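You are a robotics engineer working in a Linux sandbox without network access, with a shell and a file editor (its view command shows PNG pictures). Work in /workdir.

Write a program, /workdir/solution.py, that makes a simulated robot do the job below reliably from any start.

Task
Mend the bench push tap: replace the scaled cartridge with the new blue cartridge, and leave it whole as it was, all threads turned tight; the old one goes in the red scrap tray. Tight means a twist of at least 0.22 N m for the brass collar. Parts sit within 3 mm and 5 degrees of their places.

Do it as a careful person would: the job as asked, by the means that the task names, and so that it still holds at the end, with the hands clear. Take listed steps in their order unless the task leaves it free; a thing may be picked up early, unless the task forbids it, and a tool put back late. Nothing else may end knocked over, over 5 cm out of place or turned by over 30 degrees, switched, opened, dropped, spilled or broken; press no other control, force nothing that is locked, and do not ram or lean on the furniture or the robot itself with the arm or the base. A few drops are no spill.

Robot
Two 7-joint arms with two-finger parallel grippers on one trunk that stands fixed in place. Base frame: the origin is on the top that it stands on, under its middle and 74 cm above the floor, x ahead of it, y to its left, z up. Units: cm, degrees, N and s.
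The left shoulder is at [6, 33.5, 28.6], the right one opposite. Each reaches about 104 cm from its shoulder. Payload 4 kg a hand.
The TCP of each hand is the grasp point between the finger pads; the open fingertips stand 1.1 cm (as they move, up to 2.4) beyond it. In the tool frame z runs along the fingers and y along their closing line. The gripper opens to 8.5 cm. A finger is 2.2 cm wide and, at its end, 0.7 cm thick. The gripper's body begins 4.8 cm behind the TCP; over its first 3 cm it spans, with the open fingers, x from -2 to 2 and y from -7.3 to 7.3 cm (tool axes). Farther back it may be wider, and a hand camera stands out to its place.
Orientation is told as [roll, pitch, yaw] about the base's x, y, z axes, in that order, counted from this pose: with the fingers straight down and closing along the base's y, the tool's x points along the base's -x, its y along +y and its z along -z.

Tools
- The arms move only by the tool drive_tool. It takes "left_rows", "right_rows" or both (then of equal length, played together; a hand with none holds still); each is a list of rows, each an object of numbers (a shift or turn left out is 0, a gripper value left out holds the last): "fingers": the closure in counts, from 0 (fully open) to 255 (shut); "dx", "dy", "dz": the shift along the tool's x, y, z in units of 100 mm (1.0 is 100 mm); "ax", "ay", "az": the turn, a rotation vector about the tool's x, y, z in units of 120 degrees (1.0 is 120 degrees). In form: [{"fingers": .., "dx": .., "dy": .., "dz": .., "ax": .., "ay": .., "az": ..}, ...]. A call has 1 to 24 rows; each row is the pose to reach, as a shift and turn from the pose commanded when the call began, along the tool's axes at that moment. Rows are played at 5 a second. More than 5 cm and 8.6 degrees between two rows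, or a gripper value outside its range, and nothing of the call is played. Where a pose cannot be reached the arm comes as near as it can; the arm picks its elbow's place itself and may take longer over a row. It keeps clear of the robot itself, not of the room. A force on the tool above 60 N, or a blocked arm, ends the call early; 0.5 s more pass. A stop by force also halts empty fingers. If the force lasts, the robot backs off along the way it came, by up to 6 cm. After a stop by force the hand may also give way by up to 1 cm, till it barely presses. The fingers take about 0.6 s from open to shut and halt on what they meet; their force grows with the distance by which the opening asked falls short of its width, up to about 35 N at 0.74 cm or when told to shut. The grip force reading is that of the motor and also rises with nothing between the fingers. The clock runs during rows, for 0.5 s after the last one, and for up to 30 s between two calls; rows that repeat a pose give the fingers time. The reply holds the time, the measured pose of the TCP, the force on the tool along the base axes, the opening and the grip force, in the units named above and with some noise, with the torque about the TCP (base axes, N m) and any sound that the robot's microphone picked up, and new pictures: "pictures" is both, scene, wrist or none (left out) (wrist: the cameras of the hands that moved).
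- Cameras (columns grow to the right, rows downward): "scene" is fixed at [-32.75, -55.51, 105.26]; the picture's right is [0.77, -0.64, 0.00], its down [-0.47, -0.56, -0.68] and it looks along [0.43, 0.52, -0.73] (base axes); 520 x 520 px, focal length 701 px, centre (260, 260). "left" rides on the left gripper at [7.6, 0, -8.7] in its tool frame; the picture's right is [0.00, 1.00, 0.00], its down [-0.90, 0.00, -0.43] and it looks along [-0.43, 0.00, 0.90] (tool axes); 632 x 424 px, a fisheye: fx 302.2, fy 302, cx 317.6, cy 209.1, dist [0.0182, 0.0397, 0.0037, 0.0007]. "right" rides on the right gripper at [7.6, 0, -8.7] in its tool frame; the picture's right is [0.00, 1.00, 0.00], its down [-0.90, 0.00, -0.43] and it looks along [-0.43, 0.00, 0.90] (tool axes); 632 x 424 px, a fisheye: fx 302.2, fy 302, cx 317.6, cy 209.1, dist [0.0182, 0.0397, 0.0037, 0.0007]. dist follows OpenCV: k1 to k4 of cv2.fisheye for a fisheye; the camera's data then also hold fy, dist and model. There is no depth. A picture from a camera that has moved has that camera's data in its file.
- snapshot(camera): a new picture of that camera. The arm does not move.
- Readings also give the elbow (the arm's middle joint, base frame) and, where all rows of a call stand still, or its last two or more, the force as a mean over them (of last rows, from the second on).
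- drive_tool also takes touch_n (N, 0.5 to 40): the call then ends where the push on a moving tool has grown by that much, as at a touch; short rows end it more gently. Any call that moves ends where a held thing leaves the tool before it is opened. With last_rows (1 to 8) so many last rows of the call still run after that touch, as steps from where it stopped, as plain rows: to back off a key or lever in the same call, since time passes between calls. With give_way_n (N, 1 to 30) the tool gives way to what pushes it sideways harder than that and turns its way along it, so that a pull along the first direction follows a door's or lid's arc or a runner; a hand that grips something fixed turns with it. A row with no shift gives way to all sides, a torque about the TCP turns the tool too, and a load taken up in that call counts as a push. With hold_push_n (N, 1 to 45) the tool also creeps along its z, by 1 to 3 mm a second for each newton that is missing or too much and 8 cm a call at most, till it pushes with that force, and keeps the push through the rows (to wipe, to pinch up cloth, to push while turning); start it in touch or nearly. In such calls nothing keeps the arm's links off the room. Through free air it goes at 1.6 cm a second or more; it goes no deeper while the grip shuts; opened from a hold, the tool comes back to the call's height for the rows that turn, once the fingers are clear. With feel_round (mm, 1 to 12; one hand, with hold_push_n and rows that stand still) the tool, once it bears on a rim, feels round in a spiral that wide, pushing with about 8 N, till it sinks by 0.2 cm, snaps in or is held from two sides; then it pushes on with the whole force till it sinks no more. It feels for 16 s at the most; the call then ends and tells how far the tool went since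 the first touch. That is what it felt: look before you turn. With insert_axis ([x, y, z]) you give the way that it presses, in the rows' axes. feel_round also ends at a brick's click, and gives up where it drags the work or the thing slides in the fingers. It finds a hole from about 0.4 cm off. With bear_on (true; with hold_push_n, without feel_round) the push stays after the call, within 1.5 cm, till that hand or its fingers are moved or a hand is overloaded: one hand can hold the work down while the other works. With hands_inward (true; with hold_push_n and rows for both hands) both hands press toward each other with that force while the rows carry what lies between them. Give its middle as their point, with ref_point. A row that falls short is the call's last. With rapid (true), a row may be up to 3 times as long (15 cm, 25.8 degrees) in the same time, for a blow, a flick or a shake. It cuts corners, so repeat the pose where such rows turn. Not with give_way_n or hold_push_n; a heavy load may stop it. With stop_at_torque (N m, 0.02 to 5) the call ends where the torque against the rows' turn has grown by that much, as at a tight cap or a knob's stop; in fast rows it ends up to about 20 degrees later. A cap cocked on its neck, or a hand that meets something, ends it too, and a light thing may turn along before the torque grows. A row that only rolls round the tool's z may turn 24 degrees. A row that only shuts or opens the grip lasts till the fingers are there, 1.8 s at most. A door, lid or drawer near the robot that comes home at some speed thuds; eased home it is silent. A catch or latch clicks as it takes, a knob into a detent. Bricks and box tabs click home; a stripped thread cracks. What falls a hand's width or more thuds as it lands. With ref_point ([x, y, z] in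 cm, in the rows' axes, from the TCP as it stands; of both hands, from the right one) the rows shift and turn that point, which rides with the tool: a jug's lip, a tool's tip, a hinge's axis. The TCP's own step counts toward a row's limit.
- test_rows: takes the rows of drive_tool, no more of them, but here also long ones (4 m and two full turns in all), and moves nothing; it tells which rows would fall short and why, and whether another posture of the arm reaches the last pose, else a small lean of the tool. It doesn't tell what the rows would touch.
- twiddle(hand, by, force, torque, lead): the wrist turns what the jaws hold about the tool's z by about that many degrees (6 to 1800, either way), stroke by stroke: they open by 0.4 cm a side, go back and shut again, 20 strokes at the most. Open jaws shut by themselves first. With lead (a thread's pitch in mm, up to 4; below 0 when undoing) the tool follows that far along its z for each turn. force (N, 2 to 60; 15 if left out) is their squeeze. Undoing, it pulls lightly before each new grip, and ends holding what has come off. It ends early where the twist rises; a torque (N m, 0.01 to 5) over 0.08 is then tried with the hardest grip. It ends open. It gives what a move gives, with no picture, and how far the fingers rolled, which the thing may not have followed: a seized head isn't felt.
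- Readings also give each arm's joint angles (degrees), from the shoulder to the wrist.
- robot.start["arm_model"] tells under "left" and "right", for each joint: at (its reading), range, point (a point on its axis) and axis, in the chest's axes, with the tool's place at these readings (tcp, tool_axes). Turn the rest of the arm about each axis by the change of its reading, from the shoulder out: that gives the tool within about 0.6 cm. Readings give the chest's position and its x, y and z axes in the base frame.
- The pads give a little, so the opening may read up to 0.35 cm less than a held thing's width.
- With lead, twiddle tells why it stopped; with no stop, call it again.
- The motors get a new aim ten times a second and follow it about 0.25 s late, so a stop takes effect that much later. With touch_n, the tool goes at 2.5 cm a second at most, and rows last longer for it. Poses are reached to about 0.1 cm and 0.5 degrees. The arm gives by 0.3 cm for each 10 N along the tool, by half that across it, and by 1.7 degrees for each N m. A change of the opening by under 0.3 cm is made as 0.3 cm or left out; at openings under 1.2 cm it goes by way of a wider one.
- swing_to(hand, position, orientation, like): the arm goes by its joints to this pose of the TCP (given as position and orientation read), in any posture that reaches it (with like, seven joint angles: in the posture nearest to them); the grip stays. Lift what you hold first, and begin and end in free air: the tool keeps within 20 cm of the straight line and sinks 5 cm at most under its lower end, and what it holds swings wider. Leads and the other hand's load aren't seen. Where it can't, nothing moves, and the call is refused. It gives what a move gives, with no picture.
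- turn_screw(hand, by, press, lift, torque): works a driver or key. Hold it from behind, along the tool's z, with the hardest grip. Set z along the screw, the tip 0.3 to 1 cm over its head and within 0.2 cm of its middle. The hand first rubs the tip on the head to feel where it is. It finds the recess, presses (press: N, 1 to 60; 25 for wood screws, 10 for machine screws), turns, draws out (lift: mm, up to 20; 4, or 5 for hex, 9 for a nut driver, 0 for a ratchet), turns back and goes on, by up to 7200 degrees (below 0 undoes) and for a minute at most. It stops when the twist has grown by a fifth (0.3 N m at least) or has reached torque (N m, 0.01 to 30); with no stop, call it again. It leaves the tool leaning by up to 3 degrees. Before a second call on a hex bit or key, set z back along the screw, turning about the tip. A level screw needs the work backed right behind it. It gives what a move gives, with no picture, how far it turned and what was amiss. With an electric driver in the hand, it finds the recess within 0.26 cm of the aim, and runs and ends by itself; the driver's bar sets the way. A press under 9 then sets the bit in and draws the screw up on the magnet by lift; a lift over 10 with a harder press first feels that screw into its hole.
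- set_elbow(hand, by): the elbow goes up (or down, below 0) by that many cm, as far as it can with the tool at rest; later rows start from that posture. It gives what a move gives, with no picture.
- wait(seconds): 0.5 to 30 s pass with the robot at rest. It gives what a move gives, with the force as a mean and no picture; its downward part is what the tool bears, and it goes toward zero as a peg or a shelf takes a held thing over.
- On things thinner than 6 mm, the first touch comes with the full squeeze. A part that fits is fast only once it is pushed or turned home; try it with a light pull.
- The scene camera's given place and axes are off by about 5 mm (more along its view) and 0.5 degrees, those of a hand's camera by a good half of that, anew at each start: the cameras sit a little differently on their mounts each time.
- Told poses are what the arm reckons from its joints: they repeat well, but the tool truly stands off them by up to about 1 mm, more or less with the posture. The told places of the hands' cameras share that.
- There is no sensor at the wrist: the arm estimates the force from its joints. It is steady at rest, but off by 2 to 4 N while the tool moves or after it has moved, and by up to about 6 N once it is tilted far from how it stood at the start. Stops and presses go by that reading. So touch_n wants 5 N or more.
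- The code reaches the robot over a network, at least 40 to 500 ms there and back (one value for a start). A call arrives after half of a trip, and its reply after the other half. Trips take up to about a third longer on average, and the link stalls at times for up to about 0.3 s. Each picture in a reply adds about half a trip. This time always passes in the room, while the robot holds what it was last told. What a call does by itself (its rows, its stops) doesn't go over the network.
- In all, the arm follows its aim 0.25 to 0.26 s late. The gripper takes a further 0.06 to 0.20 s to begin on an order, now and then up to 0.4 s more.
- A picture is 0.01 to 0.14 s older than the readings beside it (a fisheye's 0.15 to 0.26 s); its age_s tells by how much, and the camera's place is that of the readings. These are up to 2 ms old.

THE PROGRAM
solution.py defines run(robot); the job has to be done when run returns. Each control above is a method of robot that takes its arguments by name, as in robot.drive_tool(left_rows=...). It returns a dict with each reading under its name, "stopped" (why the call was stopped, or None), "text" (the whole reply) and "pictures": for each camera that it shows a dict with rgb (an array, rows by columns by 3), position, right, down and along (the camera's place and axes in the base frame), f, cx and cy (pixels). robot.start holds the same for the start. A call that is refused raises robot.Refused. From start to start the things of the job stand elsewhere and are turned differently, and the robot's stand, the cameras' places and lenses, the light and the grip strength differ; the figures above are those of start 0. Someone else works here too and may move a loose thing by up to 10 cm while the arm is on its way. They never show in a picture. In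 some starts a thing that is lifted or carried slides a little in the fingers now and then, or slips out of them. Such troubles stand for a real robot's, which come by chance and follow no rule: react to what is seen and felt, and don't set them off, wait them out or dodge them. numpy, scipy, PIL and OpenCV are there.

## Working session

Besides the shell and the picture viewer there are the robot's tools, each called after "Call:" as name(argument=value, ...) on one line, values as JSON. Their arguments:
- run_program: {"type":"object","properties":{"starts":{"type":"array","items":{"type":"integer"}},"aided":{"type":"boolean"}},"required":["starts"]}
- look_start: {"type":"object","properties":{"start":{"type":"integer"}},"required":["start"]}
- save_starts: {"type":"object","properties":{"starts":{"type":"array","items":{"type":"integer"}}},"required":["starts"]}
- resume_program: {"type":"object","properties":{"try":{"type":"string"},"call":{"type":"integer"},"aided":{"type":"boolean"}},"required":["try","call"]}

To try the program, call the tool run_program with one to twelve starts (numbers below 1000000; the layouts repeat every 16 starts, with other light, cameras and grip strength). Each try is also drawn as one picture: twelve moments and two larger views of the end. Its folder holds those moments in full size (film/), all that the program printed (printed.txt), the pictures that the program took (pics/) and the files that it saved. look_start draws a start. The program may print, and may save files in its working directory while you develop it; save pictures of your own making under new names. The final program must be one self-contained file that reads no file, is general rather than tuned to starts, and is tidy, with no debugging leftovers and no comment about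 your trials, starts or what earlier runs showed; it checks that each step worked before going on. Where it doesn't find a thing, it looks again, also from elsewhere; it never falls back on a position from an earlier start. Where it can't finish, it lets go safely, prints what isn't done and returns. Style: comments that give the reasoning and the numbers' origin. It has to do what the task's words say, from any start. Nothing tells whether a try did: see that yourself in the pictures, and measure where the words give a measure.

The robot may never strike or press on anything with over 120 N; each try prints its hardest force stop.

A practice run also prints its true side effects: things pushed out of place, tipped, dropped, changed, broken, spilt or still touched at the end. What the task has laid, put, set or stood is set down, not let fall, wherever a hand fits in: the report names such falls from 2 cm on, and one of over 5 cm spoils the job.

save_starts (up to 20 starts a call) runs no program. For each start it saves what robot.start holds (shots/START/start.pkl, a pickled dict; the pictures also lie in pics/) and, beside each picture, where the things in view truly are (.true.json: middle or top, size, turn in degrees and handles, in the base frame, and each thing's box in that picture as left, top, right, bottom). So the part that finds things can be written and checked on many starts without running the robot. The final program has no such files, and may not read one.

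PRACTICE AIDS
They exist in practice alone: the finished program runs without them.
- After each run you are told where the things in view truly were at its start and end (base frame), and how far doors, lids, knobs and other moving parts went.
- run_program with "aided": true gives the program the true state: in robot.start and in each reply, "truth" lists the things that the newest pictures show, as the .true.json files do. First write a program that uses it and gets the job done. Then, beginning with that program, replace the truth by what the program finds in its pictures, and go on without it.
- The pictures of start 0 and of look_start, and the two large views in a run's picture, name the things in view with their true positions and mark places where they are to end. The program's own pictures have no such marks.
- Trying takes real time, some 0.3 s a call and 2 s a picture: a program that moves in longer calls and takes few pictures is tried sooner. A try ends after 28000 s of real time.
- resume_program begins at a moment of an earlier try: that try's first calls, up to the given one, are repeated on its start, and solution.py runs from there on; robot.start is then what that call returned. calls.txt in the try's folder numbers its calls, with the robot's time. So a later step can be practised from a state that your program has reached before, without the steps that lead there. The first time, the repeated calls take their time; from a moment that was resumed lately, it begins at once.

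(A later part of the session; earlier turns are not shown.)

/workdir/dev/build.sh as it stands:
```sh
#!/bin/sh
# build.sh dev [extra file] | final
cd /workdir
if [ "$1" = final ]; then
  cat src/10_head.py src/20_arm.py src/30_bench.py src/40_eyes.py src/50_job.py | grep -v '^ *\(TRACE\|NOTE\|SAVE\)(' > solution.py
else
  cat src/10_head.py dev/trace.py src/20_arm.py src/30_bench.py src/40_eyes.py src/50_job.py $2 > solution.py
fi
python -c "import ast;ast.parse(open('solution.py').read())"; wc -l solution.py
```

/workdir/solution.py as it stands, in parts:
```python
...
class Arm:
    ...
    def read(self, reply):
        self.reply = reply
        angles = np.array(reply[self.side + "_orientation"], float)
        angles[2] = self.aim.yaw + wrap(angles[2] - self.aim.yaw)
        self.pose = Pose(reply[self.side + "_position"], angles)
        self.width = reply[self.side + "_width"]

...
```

```bash
cd /workdir && cat src/50_job.py
```

```text
# --------------------------------------------------------------------------- handling the parts

# From the first the whole work area shows; the others look behind the tap and into its corners.
VIEWPOINTS = ((20, 0, 30), (20, -15, 24), (20, 15, 24), (9, -13, 24), (9, 13, 24))


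class Hands:
    """Looks for parts, takes them and puts them down. One arm works while the other waits aside."""

    def __init__(self, robot):
        self.bench = Bench()
        self.arm, self.other = Arm(robot, "right"), Arm(robot, "left")
        self.taps = {}  # the tap as each arm reckons it: the two differ by up to 0.2 cm

    @property
    def arms(self):
        return [self.arm, self.other]

    def rest(self, arm):
        """High and off to the arm's own side, where the other arm never comes.

        Straight lines let the elbow wander and may leave the wrist wound; a swing undoes both. It arcs
        round the shoulder and may sink by 5 cm, so it begins drawn in, well off the wall and the leaflet."""
        at = np.array([32.0, arm.sign * 52.0, 45.0])
        goal = Pose(at, [0, 0, arm.yaw_for(at, 100)])
        if np.linalg.norm(arm.aim.at - at) > 1:
            out = (arm.aim.at - arm.shoulder) * [1, 1, 0]
            drawn_in = arm.aim.upright().shifted(-max(np.linalg.norm(out) - 35.0, 0) * unit(out)).at_height(at[2])
            if arm.go(*route(self.bench, arm, drawn_in), step=4.0) or not arm.swing(goal):
                arm.go(goal, step=4.0)
                arm.swing(goal)

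    def use(self, arm):
        if arm is not self.arm:
            self.arm, self.other = arm, self.arm
            self.bench.tap = self.taps.get(arm, self.bench.tap)
        self.rest(self.other)

    def travel(self, goal):
        stopped = self.arm.go(*route(self.bench, self.arm, goal))
        if stopped:
            self.arm.missed.append(goal)
            raise Mishap(f"the arm did not arrive ({stopped})")

    def first_in_reach(self, options):
        """The pose of the best option that the robot itself finds in reach; its arm gets the bench.

        If there is none, the arm's posture may be at fault, so all are asked again from its rest."""
        for same_options in tee(islice(options, 80)):
            for _, arm, pose in same_options:
                self.use(arm)
                if arm.can_go(*route(self.bench, arm, pose.shifted(RISE * UP)), pose):
                    NOTE("chosen" if not arm.held else "set down", arm.side, pose.at, pose.angles)
                    return pose
            self.rest(self.arm)
        return None

    # ---- looking

    def viewpoints(self):
        arm = self.arm
        for winding, at in product((115, -65), VIEWPOINTS):
            pose = Pose(at, [0, 0, arm.yaw_for(at, winding)])
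            if clearance(self.bench.solids(), hand_points(WIDEST), [pose]) > AMPLE and arm.reaches(pose):
                for _ in range(2):
                    if arm.can_go(*route(self.bench, arm, pose)):
                        yield pose
                        break
                    self.rest(arm)

    def seek(self, name, find):
        """Look from one viewpoint after another until sure; failing that, go by the best fit."""
        fits = []
        for pose in self.viewpoints():
            self.travel(pose)
            fits.append(find(self.arm.look()))
            NOTE("seek", name, fits[-1])
            if fits[-1][0] > SURE:
                break
        agreement, place = best_of(fits)
        if agreement < FAINT:
            raise Mishap(f"the {name} was not found")
        return place

    def find_missing(self):
        """Nothing is planned while a thing's place is unknown."""
        bench = self.bench
        if bench.tray is None:
            bench.tray = self.seek("red scrap tray", Picture.find_tray)
        for part in (NEW, OLD, COLLAR, CAP):
            if part not in bench.places and part is not self.arm.held:
                bench.places[part] = self.seek(part.name, lambda picture: picture.search(part, bench))

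    def still_there(self, picture, part, trust=1.0, between_fingers=False):
        """Fit a part anew, unless it is hidden. False if it has moved; if it is gone, its place is forgotten.

        The more trust in the known place, the better or the farther off a new fit has to be to count."""
        bench, was = self.bench, self.bench.places[part]
        if picture.shows(part_points(part, was), bench.solids([part])).mean() < 0.2:
            return True
        fit = picture.refine(part, was, 1.5, bench)
        if fit[0] < SURE:
            elsewhere = picture.search(part, bench)
            if elsewhere[0] > max(fit[0] + 0.1 * trust, SURE if between_fingers else SEEN):
                fit = elsewhere
        NOTE("still", part.name, fit)
        if between_fingers and fit[0] < SEEN:   # shutting them tells more than a faint fit does
            return True
        if fit[0] < FAINT:
            del bench.places[part]
            return False
        bench.places[part] = fit[1]
        return not was.differs(fit[1], by=0.7 * trust)

    def neighbours_still_there(self, picture, but):
        """The same for the loose things that are near the hand and in plain view."""
        bench, arm = self.bench, self.arm
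        load, tray, still = part_solids(arm.held, arm.load) if arm.held else [], bench.tray, True
        rim = tray_outline(tray, picture.eye).points
        if level_distance(tray.foot, arm.pose.at) < 15 and picture.shows(rim, load).mean() > 0.7:
            agreement, seen = picture.match(tray_outline, tray, sideways(2.5) + [turn(25 * UP)], load, reach=0.8)
            NOTE("tray", agreement, seen)
            bench.tray = seen if agreement > SURE else None
            still = agreement > SURE and not tray.differs(seen)
        for part, place in list(bench.places.items()):
            if (part is not but and not bench.on_tap(place) and level_distance(place.foot, arm.pose.at) < 15
                    and picture.shows(part_points(part, place), bench.solids([part]) + load).mean() > 0.9):
                still &= self.still_there(picture, part)
        return still

    def follow_load(self):
        """Look how the held part sits in the fingers now. Returns the picture."""
        arm = self.arm
        picture = arm.look()
        agreement, place = picture.in_hand(arm.held, arm.taken.in_base(arm.pose), self.bench.solids())
        if agreement > FAINT:
            arm.grip = arm.squared(place)
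        NOTE("load", agreement, arm.grip, arm.load)
        return picture

    def load_height(self):
        """Of the held part's foot, as a fresh look shows it."""
        self.follow_load()
        return self.arm.load.foot[2]

    # ---- taking and putting down

    def grasp(self, part, arms=None):
        """Shut the fingers on a part, wherever it has got to."""
        bench = self.bench
        for attempt in range(12):
            self.find_missing()
            place = bench.places[part]
            NOTE("want", part.name, place)
            pose = self.first_in_reach(ways_to_take(bench, part, place, arms or self.arms))
            if pose is None:
                del bench.places[part]
            elif self.grasp_at(part, pose, attempt):
                bench.phantoms.clear()
                return
            if part not in bench.places:
                bench.phantoms.append(place)
        raise GiveUp(f"the {part.name} could not be gripped")

    def grasp_at(self, part, pose, attempt):
        """One go, with a look from above and another from close by.

        Later goes are slower to change their mind, or two rival fits could take turns for ever."""
        arm, bench, planned, trust = self.arm, self.bench, self.bench.places[part], 1 + attempt / 2
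        opening = opening_for(part, planned.in_tool(pose).axis[1])
        arm.fingers(opening)
        self.travel(pose.shifted(RISE * UP))
        picture = arm.look()
        if not self.still_there(picture, part, trust) or attempt < 2 and not self.neighbours_still_there(picture, part):
            return False
        pose = pose.shifted(bench.places[part].point(part.tips_z) - planned.point(part.tips_z))
        arm.settle(pose.shifted(RISE * UP))
        # Any grip will do to carry a fallen or a puzzling part into the open, where it shows better.
        anyhow = planned.lying or attempt > 2 and not bench.on_tap(planned)
        if arm.feel(pose):
            arm.missed.append(pose)
        elif self.still_there(arm.look(), part, trust, between_fingers=True) and arm.grasp(part, anyhow):
            bench.vacated = bench.places.pop(part)
            arm.taken = arm.grip = arm.squared(bench.vacated)
            return True
        if arm.width < EMPTY:
            del bench.places[part]
        arm.fingers(opening)
        arm.go(pose.shifted(RISE * UP))
        return False

    def lift(self):
        """Straight up: slowly while a snap lets go, then clear of the tap or of the part's neighbours."""
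        arm = self.arm
        if arm.go(arm.aim.shifted(1.5 * UP), step=0.4):
            raise GiveUp(f"the {arm.held.name} is stuck")
        arm.go(arm.aim.shifted((RISE - 1.5) * UP), step=1.5)
        self.follow_load()

    def let_go(self, place):
        """Leave the held part at that place, rise, and return the picture from there."""
        arm, part = self.arm, self.arm.held
        self.bench.places[part] = place
        arm.fingers(arm.width + SLACK)
        arm.go(arm.aim.shifted(RISE * UP))
        return arm.look()

    def set_down(self):
        """Lower the held part by touch, and open only once a look shows it on the ground."""
        arm, part, bench = self.arm, self.arm.held, self.bench
        for attempt in range(5):
            self.find_missing()
            pose = self.first_in_reach(landings(bench, arm, self.arms))
            if pose is None:
                break
            place = arm.grip.in_base(pose)
            self.travel(pose.shifted(RISE * UP))
            picture = self.follow_load()
            if attempt < 2 and not self.neighbours_still_there(picture, part):
                continue
            pose = pose_for(arm.grip, place, pose.yaw)
            arm.go(pose.shifted(2.5 * UP))
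            arm.feel(pose.shifted(-0.8 * UP), 6.0)
            # Each further go trusts the touch more: the part may have slid farther than the look tells.
            if self.load_height() < place.foot[2] + 0.8 + 0.5 * attempt:
                picture = self.let_go(bench.put_to_rest(part, arm.load))
                self.still_there(picture, part)
                return picture
            arm.go(pose.shifted(RISE * UP))
            arm.missed.append(pose)
        raise GiveUp(f"the {part.name} could not be set down")

    def lower_onto_tap(self, home, newtons):
        """Line the held part up over the tap and push it down until its foot is at that height."""
        arm, bench = self.arm, self.bench
        yaw = arm.yaw_for(bench.tap.foot, EASY_WINDING)
        tops = [place.point(part.height)[2] for part, place in bench.places.items() if bench.on_tap(place)]
        top = max([NECK_TOP, *tops])

        def pose_at(height):
            return pose_for(arm.grip, Place(bench.tap.foot + height * UP, UP), yaw)

        for _ in range(3):
            # It may have slid down by 2 cm on the way, unseen.
            self.travel(pose_at(top + 2.5))
            self.follow_load()
            arm.settle(pose_at(top + 1.0))
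            arm.feel(pose_at(home - 0.6), newtons)
            snapped = arm.heard("snap")
            if self.load_height() < home + 0.4:
                return snapped
            arm.play([arm.aim] * 3, hold_push_n=newtons, feel_round=3.0, insert_axis=(-arm.aim.axes[2]).tolist())
            snapped = arm.heard("snap")
            if self.load_height() < home + 0.4:
                return snapped
            arm.go(pose_at(top + 2.5), step=1.0)
        raise Mishap("it does not go onto the tap")

    def leave_on_tap(self, home):
        """Let go, and see that the part stays at that height, within the 3 mm that the task allows."""
        part = self.arm.held
        picture = self.let_go(Place(self.bench.tap.foot + home * UP, UP))
        agreement, place = picture.on_tap(part, self.bench)
        NOTE("left on tap", part.name, agreement, place)
        if agreement < SEEN or abs(place.foot[2] - home) > 0.35:
            raise Mishap("it does not sit where it should")


# ------------------------------------------------------------------------------------- the job

STROKE = 150.0      # of the wrist, about its easy winding
SEAT_TWIST = 0.45   # twice the 0.22 N m asked, as the arm's estimate wanders by 0.2
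# For calibrating: the wrist's winding, and where the cap's dot is to be in the tool frame.
DOT_VIEWS = ((-55, (0, 0, 13)), (-55, (0, 0, 3)), (30, (0, 0, 3)), (30, (6, -5, 5)),
             (115, (0, 0, 3)), (115, (6, 5, 5)), (115, (0, 0, 15)))


class Job(Hands):
    """The steps of the repair. Each can be begun again, from wherever its part has got to."""

    def survey(self):
        """Find everything, and calibrate each camera on the tap, which is its own arm's target too."""
        bench = self.bench
        for arm in self.arms:
            self.rest(arm)
        bench.tap = self.seek("tap", Picture.find_tap)
        agreement, leaflet = self.arm.look().find_leaflet()
        bench.leaflet = leaflet if agreement > SURE else None
        for arm in self.arms:
            self.use(arm)
            dot, pictures = bench.seat(CAP).point(CAP.height), []
            for winding, in_tool in DOT_VIEWS:
                pose = Pose(dot, [0, 0, arm.yaw_for(dot, winding)])
                self.travel(pose.shifted(-pose.axes @ in_tool))
                pictures.append(arm.look())
            arm.camera_error, dot = mounting_error(pictures, dot)
            # The plate looks the same from both ends; only the spout, seen from all sides, tells.
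            both_ways = [Place(dot * [1, 1, 0], way * bench.tap.axis) for way in (1, -1)]
            bench.tap = self.taps[arm] = max(both_ways, key=lambda tap: sum(
                picture.match(tap_outline, tap, [turn(5 * UP)], reach=0.8)[0] for picture in pictures))
            NOTE("calibrated", arm.camera_error, bench.tap, bench.leaflet)
        bench.places.update({part: bench.seat(part) for part in (CAP, COLLAR, OLD)})
        self.find_missing()

    # ---- the collar's thread

    def stroke(self, by, press=0.0, **options):
        """Grip the collar anew and turn it by that many degrees, below 0 to do it up.

        Returns how far the hand turned, and whether it was stopped. The grip is always at the
        seat's height, so it gets deeper as the collar climbs."""
        arm, tap = self.arm, self.bench.tap
        first = arm.yaw_for(tap.foot, EASY_WINDING) - np.sign(by) * STROKE / 2
        start = pose_for(grip_for(COLLAR, 0), self.bench.seat(COLLAR), first)
        arm.fingers(COLLAR.grip_width + 1.2)
        arm.go(start, turn_step=22.0 if abs(arm.aim.angles[:2]).max() < 1 else 8.0)
        if not arm.grasp(COLLAR):
            raise Mishap("the fingers missed it")
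        pressed = start.shifted(-press * UP)
        stopped = arm.go(*[pressed] * (press > 0), pressed.turned(by, PITCH * by / 360), **options)
        if press:
            arm.go(arm.aim.shifted(press * UP))
        return abs(arm.pose.yaw - first), bool(stopped)

    def comes_free(self):
        """Pull 0.5 cm, about 12 N on the arm's spring, and see whether the hand follows."""
        arm = self.arm
        start, height = arm.aim, arm.pose.at[2]
        arm.go(start.shifted(0.5 * UP), start.shifted(0.5 * UP))
        free = arm.pose.at[2] - height > 0.25
        arm.go(start)
        return free

    def unscrew(self):
        for _ in range(14):
            if self.comes_free():
                return
            self.stroke(STROKE, turn_step=15.0)
            free = Place(self.bench.seat(COLLAR).foot + PITCH * THREAD / 360 * UP, UP)
            self.arm.taken = self.arm.grip = self.arm.squared(free)
        raise GiveUp("the brass collar does not come off")

    def screw_tight(self):
        """Turn until the twist rises at the thread's end, and then on until the pads slip.

        The joints' friction can fake a rise, so an earlier one counts only if it keeps coming. The
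        slip is what makes sure of the 0.22 N m: it takes 0.4 to 0.7, which the thread bears."""
        # The thread takes within a turn under 0.2 cm of press, about 6 N.
        for _ in range(3):
            turned, _ = self.stroke(-STROKE, press=0.2, turn_step=10.0, stop_at_torque=SEAT_TWIST)
            if not self.comes_free():
                break
        else:
            raise Mishap("its thread does not take")
        stops = 0
        while not (stops and turned > THREAD - 10):
            if stops > 4:
                raise Mishap("it jams before its seat")
            if turned > THREAD + 3 * STROKE:
                print("The brass collar is turned home, but its twist was not felt to rise.")
                return
            # Slowly in the stroke that may meet the seat: the stop comes a quarter of a second late.
            pace = 5.0 if turned + STROKE > THREAD - 10 else 15.0
            more, stopped = self.stroke(-STROKE, turn_step=pace, stop_at_torque=SEAT_TWIST)
            turned, stops = turned + more, stops + 1 if stopped else 0
            NOTE("turned", turned, stopped)
        self.stroke(-30.0, turn_step=3.0)

    # ---- the steps

    def take(self, part, arms=None):
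        self.grasp(part, arms)
        if part is COLLAR and self.bench.on_tap(self.arm.load):
            self.unscrew()
        self.lift()

    def put_aside(self, part):
        self.take(part)
        self.set_down()

    def scrap(self, part):
        bench = self.bench

        def in_tray():
            self.find_missing()
            return bench.in_tray(bench.places[part].point(part.height / 2))

        fell_in = in_tray()
        over_tray = bench.tray.foot + 8 * UP
        arms = [arm for arm in self.arms if arm.reaches(Pose(over_tray, [0, 0, arm.yaw_for(over_tray, EASY_WINDING)]))]
        if fell_in and not approaches(bench, part, bench.places[part], arms):
            return  # no hand fits in to set it down anew
        self.take(part, arms)
        self.neighbours_still_there(self.set_down(), part)
        if not in_tray():
            raise Mishap("it is not in the tray")

    def take_upright(self, part):
        """A part that does not stand on the bench, squarely and the right way up, is first put so."""
        for _ in range(8):
            self.find_missing()
            if self.bench.places[part].tilt < 10 and not self.bench.on_tap(self.bench.places[part]):
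                self.take(part)
                if landing_tilt(part, self.arm.grip) == 0:
                    return
                self.set_down()
            else:
                self.put_aside(part)
        raise GiveUp(f"the {part.name} could not be stood up")

    def fit_cartridge(self, part):
        self.take_upright(part)
        self.lower_onto_tap(part.seat_z, 15.0)
        self.leave_on_tap(part.seat_z)

    def fit_collar(self, part):
        self.take_upright(part)
        entry = part.seat_z + PITCH * THREAD / 360
        self.lower_onto_tap(entry, 6.0)
        # The carrying grip may lean or have slid, so the turning begins with a new one.
        self.leave_on_tap(entry)
        self.grasp(part, [self.arm])
        self.screw_tight()
        self.leave_on_tap(part.seat_z)

    def fit_cap(self, part):
        self.take_upright(part)
        if not self.lower_onto_tap(part.seat_z, 25.0):
            self.arm.feel(self.arm.aim.shifted(-1.5 * UP), 38.0)
        self.leave_on_tap(part.seat_z)

    def persist(self, name, step, part):
        for attempt in range(8):
            try:
                if attempt:
                    self.start_afresh(part)
                return step(part)
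            except Mishap as how:
                print(f"Trying to {name}: {how}.")
                NOTE("MISHAP", how)
        raise GiveUp(f"the {part.name} kept going wrong")

    def start_afresh(self, part):
        """Empty the hand, and forget where the part is, so that it is looked for."""
        if not self.arm.held:
            self.arm.fingers(max(self.arm.width, part.grip_width + SLACK))
        elif self.bench.on_tap(self.arm.load) and self.arm.load.foot[2] < NECK_TOP:
            self.let_go(self.arm.load)
        else:
            self.set_down()
        self.bench.places.pop(part, None)
        self.bench.phantoms.clear()

    def stand_down(self):
        """Leave nothing in the hands, and the hands clear."""
        arm = self.arm
        if arm.held:
            try:
                self.start_afresh(arm.held)
            except (GiveUp, Mishap, arm.robot.Refused):     # then by touch alone, where there is most room
                spot, arm.held = self.bench.free_spots(in_tray=False)[0], None
                low = Pose(spot + 2.5 * UP, [0, 0, arm.yaw_for(spot, EASY_WINDING)])
                arm.go(*route(self.bench, arm, low.at_height(20.0)))
                arm.feel(low, 6.0)
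                arm.fingers(WIDEST)
        for arm in self.arms:
            self.rest(arm)


def run(robot):
    job = Job(robot)
    steps = [("take the chrome cap off", job.put_aside, CAP),
             ("unscrew the brass collar", job.put_aside, COLLAR),
             ("put the scaled cartridge in the tray", job.scrap, OLD),
             ("fit the blue cartridge", job.fit_cartridge, NEW),
             ("screw the brass collar tight", job.fit_collar, COLLAR),
             ("press the chrome cap on", job.fit_cap, CAP)]
    try:
        job.survey()
        while steps:
            job.persist(*steps[0])
            del steps[0]
        print("The tap is mended.")
    except (GiveUp, Mishap, robot.Refused) as why:
        print(f"Stopped: {why}. Not done: {'; '.join(step[0] for step in steps)}.")
    job.stand_down()
```

```bash
cd /workdir && sh dev/build.sh dev
```

```text
1541 solution.py
```

Call:
run_program(starts=[34,256,257,258], aided=true)

```text
start 34: the program ran to its end; ended at 545 s after 350 calls; force stops 0; side effects: none; picture: runs/037_start34/film.png
truly, at the start (base frame, cm): blue cartridge middle [7.8, 3.8, 3.2], turned -44.0 degrees; chrome push cap middle [19.0, -1.0, 12.1], turned -90.0 degrees; scrap top [15.0, 19.0, 0.4], turned -87.0 degrees; push tap leaflet middle [36.0, -4.8, 13.3], turned -86.0 degrees
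truly, at the end (base frame, cm): chrome push cap middle [19.0, -1.0, 12.1], turned -86.0 degrees; scaled cartridge middle [15.1, 18.0, 3.6], turned -78.0 degrees; scrap top [15.0, 19.0, 0.4], turned -87.0 degrees; dispenser tank body middle [18.5, -51.0, 7.6], turned -90.0 degrees; dispenser leaflet middle [38.9, -66.0, 13.3], turned -90.0 degrees
The tap is mended.

start 256: the program ran to its end; ended at 540 s after 338 calls; force stops 0; side effects: none; picture: runs/037_start256/film.png
truly, at the start (base frame, cm): blue cartridge middle [13.8, -15.9, 3.2], turned -1.0 degrees; chrome push cap middle [19.0, -1.0, 12.1], turned -90.0 degrees; scrap top [15.0, 19.0, 0.4], turned -87.0 degrees; push tap leaflet middle [35.1, -3.4, 13.3], turned -96.0 degrees; red scrap tray middle [15.0, 19.0, 1.6], turned -87.0 degrees
truly, at the end (base frame, cm): chrome push cap middle [19.0, -1.0, 12.1], turned -90.0 degrees; scaled cartridge middle [15.0, 18.0, 3.6], turned -78.0 degrees; scrap top [15.0, 19.0, 0.4], turned -87.0 degrees; dispenser tank body middle [18.5, -51.0, 7.6], turned -90.0 degrees; dispenser leaflet middle [38.9, -66.0, 13.3], turned -90.0 degrees
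The tap is mended.

start 257: the program ran to its end; ended at 517 s after 338 calls; force stops 0; side effects: none; picture: runs/037_start257/film.png
truly, at the start (base frame, cm): blue cartridge middle [15.6, -22.9, 3.2], turned 138.0 degrees; chrome push cap middle [19.0, -1.0, 12.1], turned -90.0 degrees; scrap top [15.0, 19.0, 0.4], turned -87.0 degrees; push tap leaflet middle [36.4, -3.0, 13.3], turned -82.0 degrees; red scrap tray middle [15.0, 19.0, 1.6], turned -87.0 degrees
truly, at the end (base frame, cm): chrome push cap middle [19.0, -1.0, 12.1], turned -90.0 degrees; scaled cartridge middle [14.9, 18.1, 3.6], turned -63.0 degrees; scrap top [15.0, 19.0, 0.4], turned -87.0 degrees; dispenser tank body middle [18.5, -51.0, 7.6], turned -90.0 degrees; dispenser leaflet middle [38.9, -66.0, 13.3], turned -90.0 degrees
The tap is mended.

start 258: the program ran to its end; ended at 544 s after 350 calls; force stops 0; side effects: none; picture: runs/037_start258/film.png
truly, at the start (base frame, cm): blue cartridge middle [7.8, 3.8, 3.2], turned -44.0 degrees; chrome push cap middle [19.0, -1.0, 12.1], turned -90.0 degrees; scrap top [15.0, 19.0, 0.4], turned -87.0 degrees; push tap leaflet middle [36.0, -4.8, 13.3], turned -86.0 degrees; red scrap tray middle [15.0, 19.0, 1.6], turned -87.0 degrees
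truly, at the end (base frame, cm): chrome push cap middle [19.0, -1.0, 12.1], turned -91.0 degrees; scaled cartridge middle [15.0, 18.0, 3.6], turned -78.0 degrees; scrap top [15.0, 19.0, 0.4], turned -87.0 degrees; dispenser tank body middle [18.5, -51.0, 7.6], turned -90.0 degrees; dispenser leaflet middle [38.9, -66.0, 13.3], turned -90.0 degrees
The tap is mended.
```

```bash
cd /workdir && sh dev/build.sh final && grep -n -i 'TRACE\|NOTE(\|SAVE\|truth\|open(\|pickle\|trial\|start 0\|earlier run' solution.py; awk 'length>120{print FILENAME": "FNR}' solution.py; python - <<'E'
import ast,re,collections
src=open('/workdir/solution.py').read()
t=ast.parse(src)
defs=[]
for n in ast.walk(t):
    if isinstance(n,(ast.FunctionDef,ast.ClassDef)): defs.append(n.name)
for n in t.body:
    if isinstance(n,ast.Assign):
        for x in ast.walk(n.targets[0]):
            if isinstance(x,ast.Name): defs.append(x.id)
    if isinstance(n,(ast.Import,ast.ImportFrom)):
        for a in n.names: defs.append(a.asname or a.name)
for d in defs:
    if len(re.findall(r'\b'+d+r'\b',src))<2 and not d.startswith('__'): print('unused',d)
E
cp solution.py /tmp/final2.py; md5sum solution.py
```

```text
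1503 solution.py
8f72c42fba1dd00052d1f9fdeb6d8cda  solution.py
```

Call:
run_program(starts=[1000,1001,1002,1003,1004,1005,1006,1007,1008,1009,1010,1011])

```text
start 1000: the program ran to its end; ended at 555 s after 354 calls; force stops 0; side effects: none; picture: runs/038_start1000/film.png
truly, at the start (base frame, cm): blue cartridge middle [9.0, -21.2, 3.2], turned 67.0 degrees; chrome push cap middle [19.0, -1.0, 12.1], turned -90.0 degrees; scrap top [15.0, 19.0, 0.4], turned -87.0 degrees; push tap leaflet middle [34.7, -9.3, 13.3], turned -91.0 degrees; tank hood middle [18.5, -40.5, 1.7], turned -86.0 degrees; red scrap tray middle [15.0, 19.0, 1.6], turned -87.0 degrees
truly, at the end (base frame, cm): chrome push cap middle [19.0, -1.0, 12.1], turned -89.0 degrees; scaled cartridge middle [15.1, 19.0, 3.6], turned -48.0 degrees; scrap top [15.0, 19.0, 0.4], turned -87.0 degrees; dispenser tank body middle [18.5, -51.0, 7.6], turned -90.0 degrees; dispenser leaflet middle [38.9, -66.0, 13.3], turned -90.0 degrees
The tap is mended.

start 1001: the program ran to its end; ended at 540 s after 342 calls; force stops 0; side effects: none; picture: runs/038_start1001/film.png
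truly, at the start (base frame, cm): blue cartridge middle [22.5, -22.9, 3.2], turned 146.0 degrees; chrome push cap middle [19.0, -1.0, 12.1], turned -90.0 degrees; scrap top [15.0, 19.0, 0.4], turned -87.0 degrees; push tap leaflet middle [38.0, -10.3, 13.3], turned -91.0 degrees
truly, at the end (base frame, cm): chrome push cap middle [19.0, -1.0, 12.1], turned -76.0 degrees; scaled cartridge middle [15.1, 18.0, 3.6], turned -61.0 degrees; scrap top [15.0, 19.0, 0.4], turned -87.0 degrees; dispenser tank body middle [18.5, -51.0, 7.6], turned -90.0 degrees; dispenser leaflet middle [38.9, -66.0, 13.3], turned -90.0 degrees
The tap is mended.

start 1002: the program ran to its end; ended at 550 s after 345 calls; force stops 0; side effects: none; picture: runs/038_start1002/film.png
truly, at the start (base frame, cm): blue cartridge middle [25.4, -3.8, 3.2], turned 9.0 degrees; chrome push cap middle [19.0, -1.0, 12.1], turned -90.0 degrees; scrap top [15.0, 19.0, 0.4], turned -87.0 degrees; push tap leaflet middle [39.1, 3.3, 13.3], turned -92.0 degrees; red scrap tray middle [15.0, 19.0, 1.6], turned -87.0 degrees
truly, at the end (base frame, cm): chrome push cap middle [19.0, -1.0, 12.1], turned -89.0 degrees; scaled cartridge middle [15.1, 18.0, 3.6], turned -78.0 degrees; scrap top [15.0, 19.0, 0.4], turned -87.0 degrees; dispenser tank body middle [18.5, -51.0, 7.6], turned -90.0 degrees; dispenser leaflet middle [38.9, -66.0, 13.3], turned -90.0 degrees
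The tap is mended.

start 1003: the program ran to its end; ended at 583 s after 342 calls; force stops 0; side effects: none; picture: runs/038_start1003/film.png
truly, at the start (base frame, cm): blue cartridge middle [18.9, 8.4, 3.2], turned 79.0 degrees; chrome push cap middle [19.0, -1.0, 12.1], turned -90.0 degrees; scrap top [15.0, 19.0, 0.4], turned -87.0 degrees; push tap leaflet middle [35.7, 3.3, 13.3], turned -85.0 degrees; red scrap tray middle [15.0, 19.0, 1.6], turned -87.0 degrees
truly, at the end (base frame, cm): chrome push cap middle [19.0, -1.0, 12.1], turned -90.0 degrees; scaled cartridge middle [15.1, 18.0, 3.6], turned -78.0 degrees; scrap top [15.0, 19.0, 0.4], turned -87.0 degrees; dispenser tank body middle [18.5, -51.0, 7.6], turned -90.0 degrees; dispenser leaflet middle [38.9, -66.0, 13.3], turned -90.0 degrees
The tap is mended.

start 1004: the program ran to its end; ended at 529 s after 342 calls; force stops 0; side effects: none; picture: runs/038_start1004/film.png
truly, at the start (base frame, cm): blue cartridge middle [10.6, -15.3, 3.2], turned -170.0 degrees; chrome push cap middle [19.0, -1.0, 12.1], turned -90.0 degrees; scrap top [15.0, 19.0, 0.4], turned -87.0 degrees; push tap leaflet middle [38.5, -8.0, 13.3], turned -86.0 degrees
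truly, at the end (base frame, cm): chrome push cap middle [19.0, -1.0, 12.1], turned -90.0 degrees; scaled cartridge middle [15.1, 17.9, 3.6], turned -77.0 degrees; scrap top [15.0, 19.0, 0.4], turned -87.0 degrees; dispenser tank body middle [18.5, -51.0, 7.6], turned -90.0 degrees; dispenser leaflet middle [38.9, -66.0, 13.3], turned -90.0 degrees
The tap is mended.

start 1005: the program ran to its end; ended at 735 s after 436 calls; force stops 0; side effects: none; picture: runs/038_start1005/film.png
truly, at the start (base frame, cm): blue cartridge middle [23.2, -8.2, 3.2], turned -98.0 degrees; chrome push cap middle [19.0, -1.0, 12.1], turned -90.0 degrees; scrap top [15.0, 19.0, 0.4], turned -87.0 degrees; push tap leaflet middle [37.8, 0.8, 13.3], turned -94.0 degrees
truly, at the end (base frame, cm): chrome push cap middle [19.0, -1.0, 12.1], turned -90.0 degrees; scaled cartridge middle [15.1, 19.2, 3.6], turned -48.0 degrees; scrap top [15.0, 19.0, 0.4], turned -87.0 degrees; dispenser tank body middle [18.5, -51.0, 7.6], turned -90.0 degrees; dispenser leaflet middle [38.9, -66.0, 13.3], turned -90.0 degrees
Trying to screw the brass collar tight: it slipped out of the fingers.
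The tap is mended.

start 1006: the program ran to its end; ended at 516 s after 344 calls; force stops 0; side effects: none; picture: runs/038_start1006/film.png
truly, at the start (base frame, cm): blue cartridge middle [24.6, 11.3, 3.2], turned -124.0 degrees; chrome push cap middle [19.0, -1.0, 12.1], turned -90.0 degrees; scrap top [15.0, 19.0, 0.4], turned -87.0 degrees; push tap leaflet middle [39.6, -1.1, 13.3], turned -90.0 degrees; red scrap tray middle [15.0, 19.0, 1.6], turned -87.0 degrees
truly, at the end (base frame, cm): chrome push cap middle [19.0, -1.0, 12.1], turned -89.0 degrees; scaled cartridge middle [15.0, 17.9, 3.6], turned -77.0 degrees; scrap top [15.0, 19.0, 0.4], turned -87.0 degrees; dispenser tank body middle [18.5, -51.0, 7.6], turned -90.0 degrees; dispenser leaflet middle [38.9, -66.0, 13.3], turned -90.0 degrees
The tap is mended.

start 1007: the program ran to its end; ended at 640 s after 359 calls; force stops 0; side effects: none; picture: runs/038_start1007/film.png
truly, at the start (base frame, cm): blue cartridge middle [14.1, -11.4, 3.2], turned 79.0 degrees; chrome push cap middle [19.0, -1.0, 12.1], turned -90.0 degrees; scrap top [15.0, 19.0, 0.4], turned -87.0 degrees; push tap leaflet middle [35.0, -2.3, 13.3], turned -93.0 degrees; red scrap tray middle [15.0, 19.0, 1.6], turned -87.0 degrees
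truly, at the end (base frame, cm): chrome push cap middle [19.0, -1.0, 12.1], turned -90.0 degrees; scaled cartridge middle [15.0, 17.9, 3.6], turned -60.0 degrees; scrap top [15.0, 19.0, 0.4], turned -87.0 degrees; dispenser tank body middle [18.5, -51.0, 7.6], turned -90.0 degrees; dispenser leaflet middle [38.9, -66.0, 13.3], turned -90.0 degrees
The tap is mended.

start 1008: the program ran to its end; ended at 604 s after 355 calls; force stops 0; side effects: none; picture: runs/038_start1008/film.png
truly, at the start (base frame, cm): blue cartridge middle [13.8, -15.9, 3.2], turned -1.0 degrees; chrome push cap middle [19.0, -1.0, 12.1], turned -90.0 degrees; scrap top [15.0, 19.0, 0.4], turned -87.0 degrees; push tap leaflet middle [35.1, -3.4, 13.3], turned -96.0 degrees; red scrap tray middle [15.0, 19.0, 1.6], turned -87.0 degrees
truly, at the end (base frame, cm): chrome push cap middle [19.0, -1.0, 12.1], turned -89.0 degrees; scaled cartridge middle [15.0, 19.1, 3.6], turned -46.0 degrees; scrap top [15.0, 19.0, 0.4], turned -87.0 degrees; dispenser tank body middle [18.5, -51.0, 7.6], turned -90.0 degrees; dispenser leaflet middle [38.9, -66.0, 13.3], turned -90.0 degrees
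Trying to unscrew the brass collar: it slipped out of the fingers.
The tap is mended.

start 1009: the program ran to its end; ended at 553 s after 340 calls; force stops 0; side effects: none; picture: runs/038_start1009/film.png
truly, at the start (base frame, cm): blue cartridge middle [15.6, -22.9, 3.2], turned 138.0 degrees; chrome push cap middle [19.0, -1.0, 12.1], turned -90.0 degrees; scrap top [15.0, 19.0, 0.4], turned -87.0 degrees; push tap leaflet middle [36.4, -3.0, 13.3], turned -82.0 degrees; red scrap tray middle [15.0, 19.0, 1.6], turned -87.0 degrees
truly, at the end (base frame, cm): chrome push cap middle [19.0, -1.0, 12.1], turned -90.0 degrees; scaled cartridge middle [15.1, 18.0, 3.6], turned -77.0 degrees; scrap top [15.0, 19.0, 0.4], turned -87.0 degrees; dispenser tank body middle [18.5, -51.0, 7.6], turned -90.0 degrees; dispenser leaflet middle [38.9, -66.0, 13.3], turned -90.0 degrees
The tap is mended.

start 1010: the program ran to its end; ended at 580 s after 370 calls; force stops 0; side effects: none; picture: runs/038_start1010/film.png
truly, at the start (base frame, cm): blue cartridge middle [7.8, 3.8, 3.2], turned -44.0 degrees; chrome push cap middle [19.0, -1.0, 12.1], turned -90.0 degrees; scrap top [15.0, 19.0, 0.4], turned -87.0 degrees; push tap leaflet middle [36.0, -4.8, 13.3], turned -86.0 degrees
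truly, at the end (base frame, cm): chrome push cap middle [19.0, -1.0, 12.1], turned -96.0 degrees; scaled cartridge middle [15.1, 17.9, 3.6], turned -78.0 degrees; scrap top [15.0, 19.0, 0.4], turned -87.0 degrees; dispenser tank body middle [18.5, -51.0, 7.6], turned -90.0 degrees; dispenser leaflet middle [38.9, -66.0, 13.3], turned -90.0 degrees
Trying to screw the brass collar tight: it slipped out of the fingers.
The tap is mended.

start 1011: the program ran to its end; ended at 518 s after 341 calls; force stops 0; side effects: none; picture: runs/038_start1011/film.png
truly, at the start (base frame, cm): blue cartridge middle [9.4, -8.1, 3.2], turned -117.0 degrees; chrome push cap middle [19.0, -1.0, 12.1], turned -90.0 degrees; scrap top [15.0, 19.0, 0.4], turned -87.0 degrees; push tap leaflet middle [37.5, -10.5, 13.3], turned -85.0 degrees
truly, at the end (base frame, cm): chrome push cap middle [19.0, -1.0, 12.1], turned -90.0 degrees; scaled cartridge middle [14.9, 18.0, 3.6], turned -58.0 degrees; scrap top [15.0, 19.0, 0.4], turned -87.0 degrees; dispenser tank body middle [18.5, -51.0, 7.6], turned -90.0 degrees; dispenser leaflet middle [38.9, -66.0, 13.3], turned -90.0 degrees
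The tap is mended.
```

```bash
cd /workdir && ls runs/038_start1005 && ls runs/038_start1005/film && ls runs/038_start1005/pics | wc -l && tail -60 runs/038_start1005/calls.txt | cut -c1-220
```

```text
calls.txt
film
film.png
pics
printed.txt
solution.py
00_0s.png
01_26s.png
02_66s.png
03_92s.png
04_134s.png
05_172s.png
06_242s.png
07_313s.png
08_431s.png
09_534s.png
10_695s.png
11_735s.png
152
377 628.2 s drive_tool
378 629.7 s drive_tool
379 632.6 s drive_tool
380 633.8 s drive_tool
381 636.7 s drive_tool
382 637.8 s drive_tool
383 640.6 s drive_tool
384 642.4 s drive_tool
385 645.3 s drive_tool
386 646.8 s drive_tool
387 649.6 s drive_tool
388 651.2 s drive_tool
389 654.0 s drive_tool
390 655.3 s drive_tool
391 658.2 s drive_tool
392 659.9 s drive_tool
393 662.8 s drive_tool
394 664.3 s drive_tool
395 667.2 s drive_tool
396 668.9 s drive_tool
397 671.8 s drive_tool
398 673.3 s drive_tool
399 676.1 s drive_tool
400 677.7 s drive_tool
401 680.9 s drive_tool
402 682.0 s drive_tool
403 683.4 s drive_tool
404 685.2 s drive_tool
405 687.9 s drive_tool
406 689.1 s drive_tool
407 690.4 s drive_tool
408 691.5 s wait
409 691.7 s snapshot
410 694.4 s test_rows
411 695.4 s drive_tool
412 698.7 s drive_tool
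413 699.9 s wait
414 700.1 s snapshot
415 701.1 s drive_tool
416 704.8 s drive_tool
417 706.0 s wait
418 706.1 s snapshot
419 708.1 s drive_tool
420 709.6 s drive_tool
421 711.0 s drive_tool
422 712.2 s wait
423 712.4 s snapshot
424 715.5 s drive_tool
425 716.6 s wait
426 716.8 s snapshot
427 718.0 s drive_tool
428 721.1 s drive_tool
429 722.2 s wait
430 722.4 s snapshot
431 724.1 s drive_tool
432 725.4 s drive_tool
433 726.5 s wait
434 726.7 s snapshot
435 729.5 s drive_tool
436 735.3 s swing_to
```

View /workdir/runs/038_start1005/film.png

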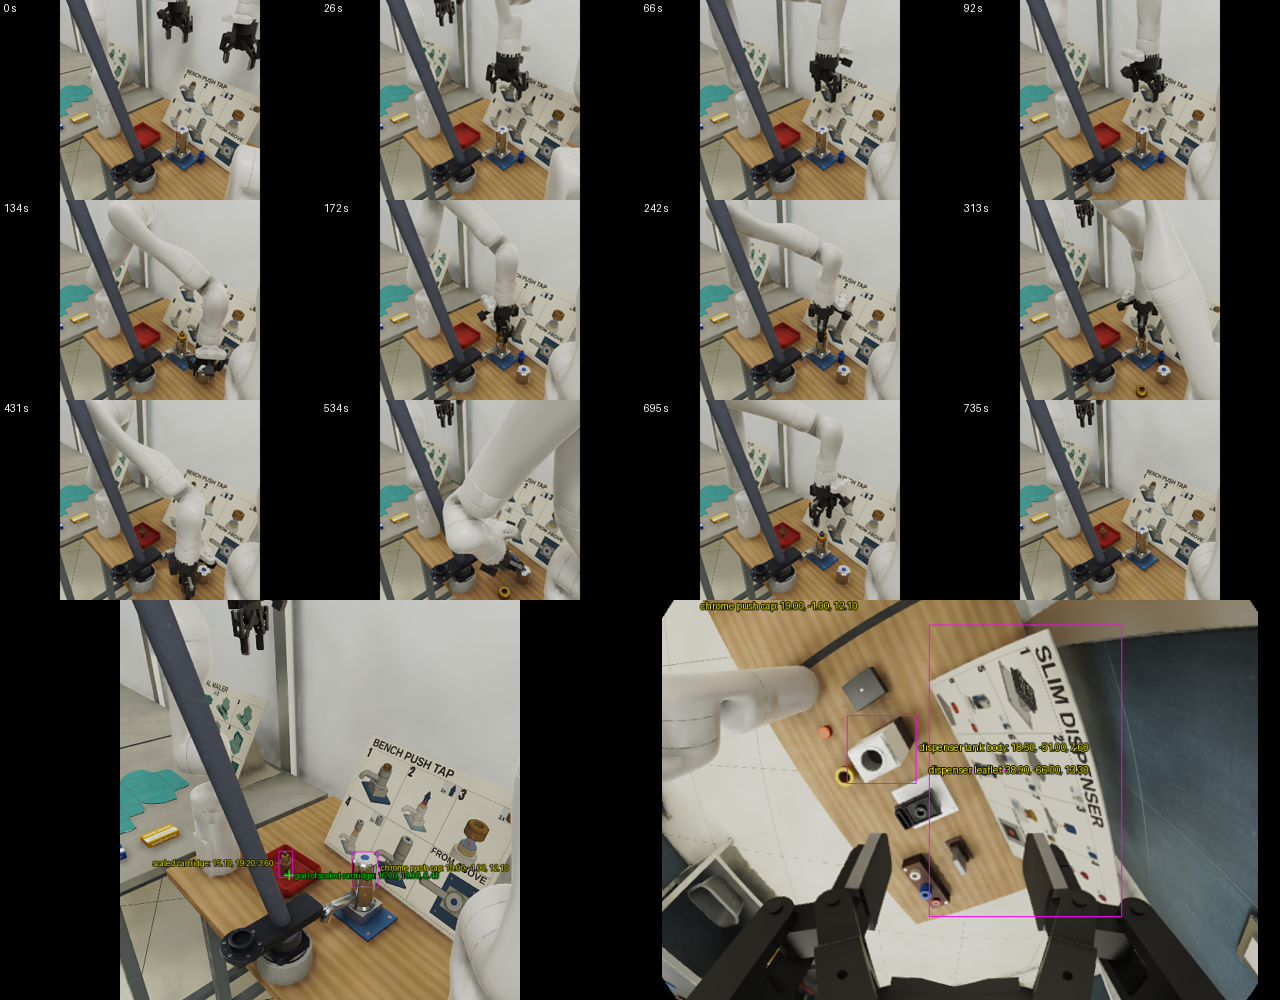

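```bash
cd /workdir && ls runs/038_start1000/pics | tail -16 && cat > dev/check.py <<'E'
import sys,glob,os
from PIL import Image, ImageDraw
dirs=sorted(glob.glob(sys.argv[1]))
W=210
M=Image.new('RGB',(6*W,((len(dirs)+1)//2)*W))
for i,d in enumerate(dirs):
    pics=sorted(p for p in glob.glob(d+'/pics/*.png'))
    end=sorted(glob.glob(d+'/film/*.png'))[-1]
    tiles=[Image.open(pics[-7]).crop((318-70,170,318+70,310)), Image.open(pics[-1]).crop((318-90,130,318+90,310))]
    e=Image.open(end); s=e.size[0]/520
    tiles.append(e.crop(tuple(int(v*s) for v in (150,250,420,520))))
    for k,t in enumerate(tiles):
        M.paste(t.convert('RGB').resize((W,W),Image.LANCZOS),((i%2*3+k)*W,i//2*W))
    ImageDraw.Draw(M).text((i%2*3*W+3,i//2*W+3),d.split('start')[-1],fill=(255,255,0))
M.save(sys.argv[2])
E
python dev/check.py 'runs/038_start*' /tmp/check038.png
```

```text
320_left.json
320_left.png
368_left.json
368_left.png
373_left.json
373_left.png
378_left.json
378_left.png
383_left.json
383_left.png
387_left.json
387_left.png
393_left.json
393_left.png
397_left.json
397_left.png
```

View /tmp/check038.png

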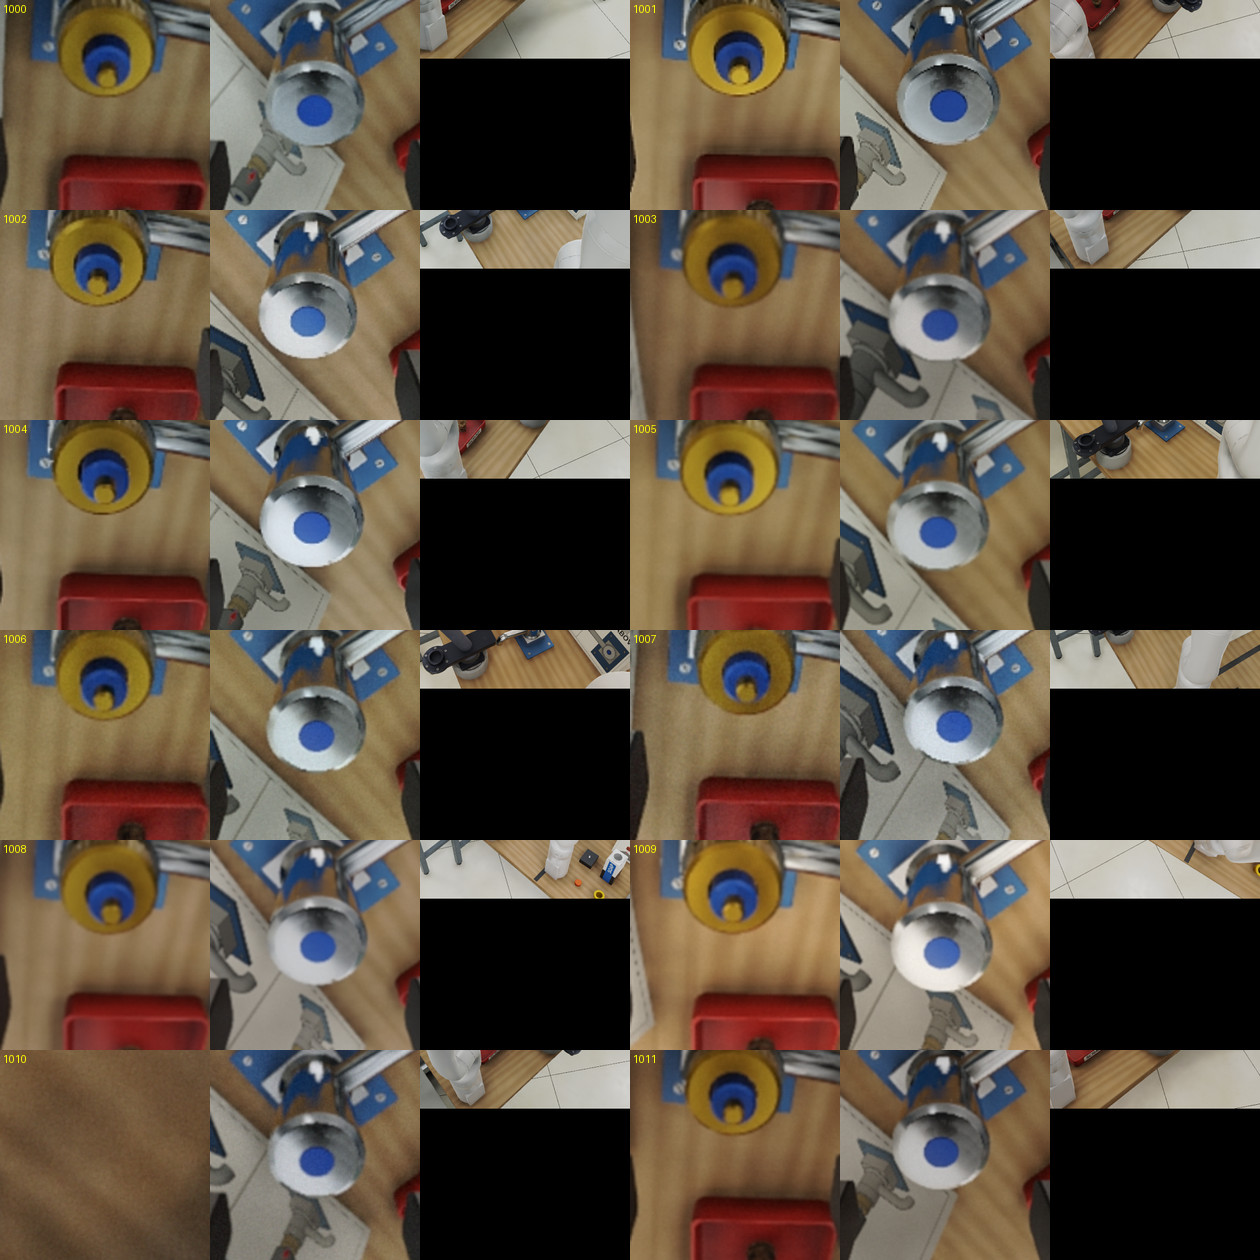

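```bash
cd /workdir && cat > dev/check.py <<'E'
import sys,glob,os
from PIL import Image, ImageDraw
dirs=sorted(glob.glob(sys.argv[1]))
W=210
M=Image.new('RGB',(6*W,((len(dirs)+1)//2)*W))
for i,d in enumerate(dirs):
    calls=[l.split() for l in open(d+'/calls.txt') if l[0].isdigit()]
    kinds=[c[-1] for c in calls]
    snaps=[k for k,c in enumerate(kinds) if c=='snapshot']
    j=max(n for n in range(1,len(snaps)) if snaps[n]-snaps[n-1]>30)
    pics=sorted(p for p in glob.glob(d+'/pics/*.png'))
    back=len(snaps)-j
    print(d,'last stroke is call',calls[snaps[j]-4][0],'looks after it',back,os.path.basename(pics[-back]))
    end=sorted(glob.glob(d+'/film/*.png'))[-1]
    tiles=[Image.open(pics[-back]).crop((318-80,140,318+80,300)), Image.open(pics[-1]).crop((318-90,130,318+90,310))]
    e=Image.open(end); h=e.size[1]; x0=(e.size[0]-h)//2
    tiles.append(e.crop((x0,0,x0+h,h)))
    for k,t in enumerate(tiles):
        M.paste(t.convert('RGB').resize((W,W),Image.LANCZOS),((i%2*3+k)*W,i//2*W))
    ImageDraw.Draw(M).text((i%2*3*W+3,i//2*W+3),d.split('start')[-1],fill=(255,255,0))
M.save(sys.argv[2])
print(e.size)
E
python dev/check.py 'runs/038_start*' /tmp/check038.png
```

```text
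runs/038_start1000 last stroke is call 320 looks after it 7 368_left.png
runs/038_start1001 last stroke is call 307 looks after it 7 354_left.png
runs/038_start1002 last stroke is call 312 looks after it 7 358_left.png
runs/038_start1003 last stroke is call 311 looks after it 7 359_left.png
runs/038_start1004 last stroke is call 311 looks after it 7 357_left.png
runs/038_start1005 last stroke is call 405 looks after it 7 457_left.png
runs/038_start1006 last stroke is call 309 looks after it 7 355_left.png
runs/038_start1007 last stroke is call 324 looks after it 7 376_left.png
runs/038_start1008 last stroke is call 324 looks after it 7 373_left.png
runs/038_start1009 last stroke is call 309 looks after it 7 356_left.png
runs/038_start1010 last stroke is call 327 looks after it 9 375_left.png
runs/038_start1011 last stroke is call 307 looks after it 7 355_left.png
(640, 400)
```

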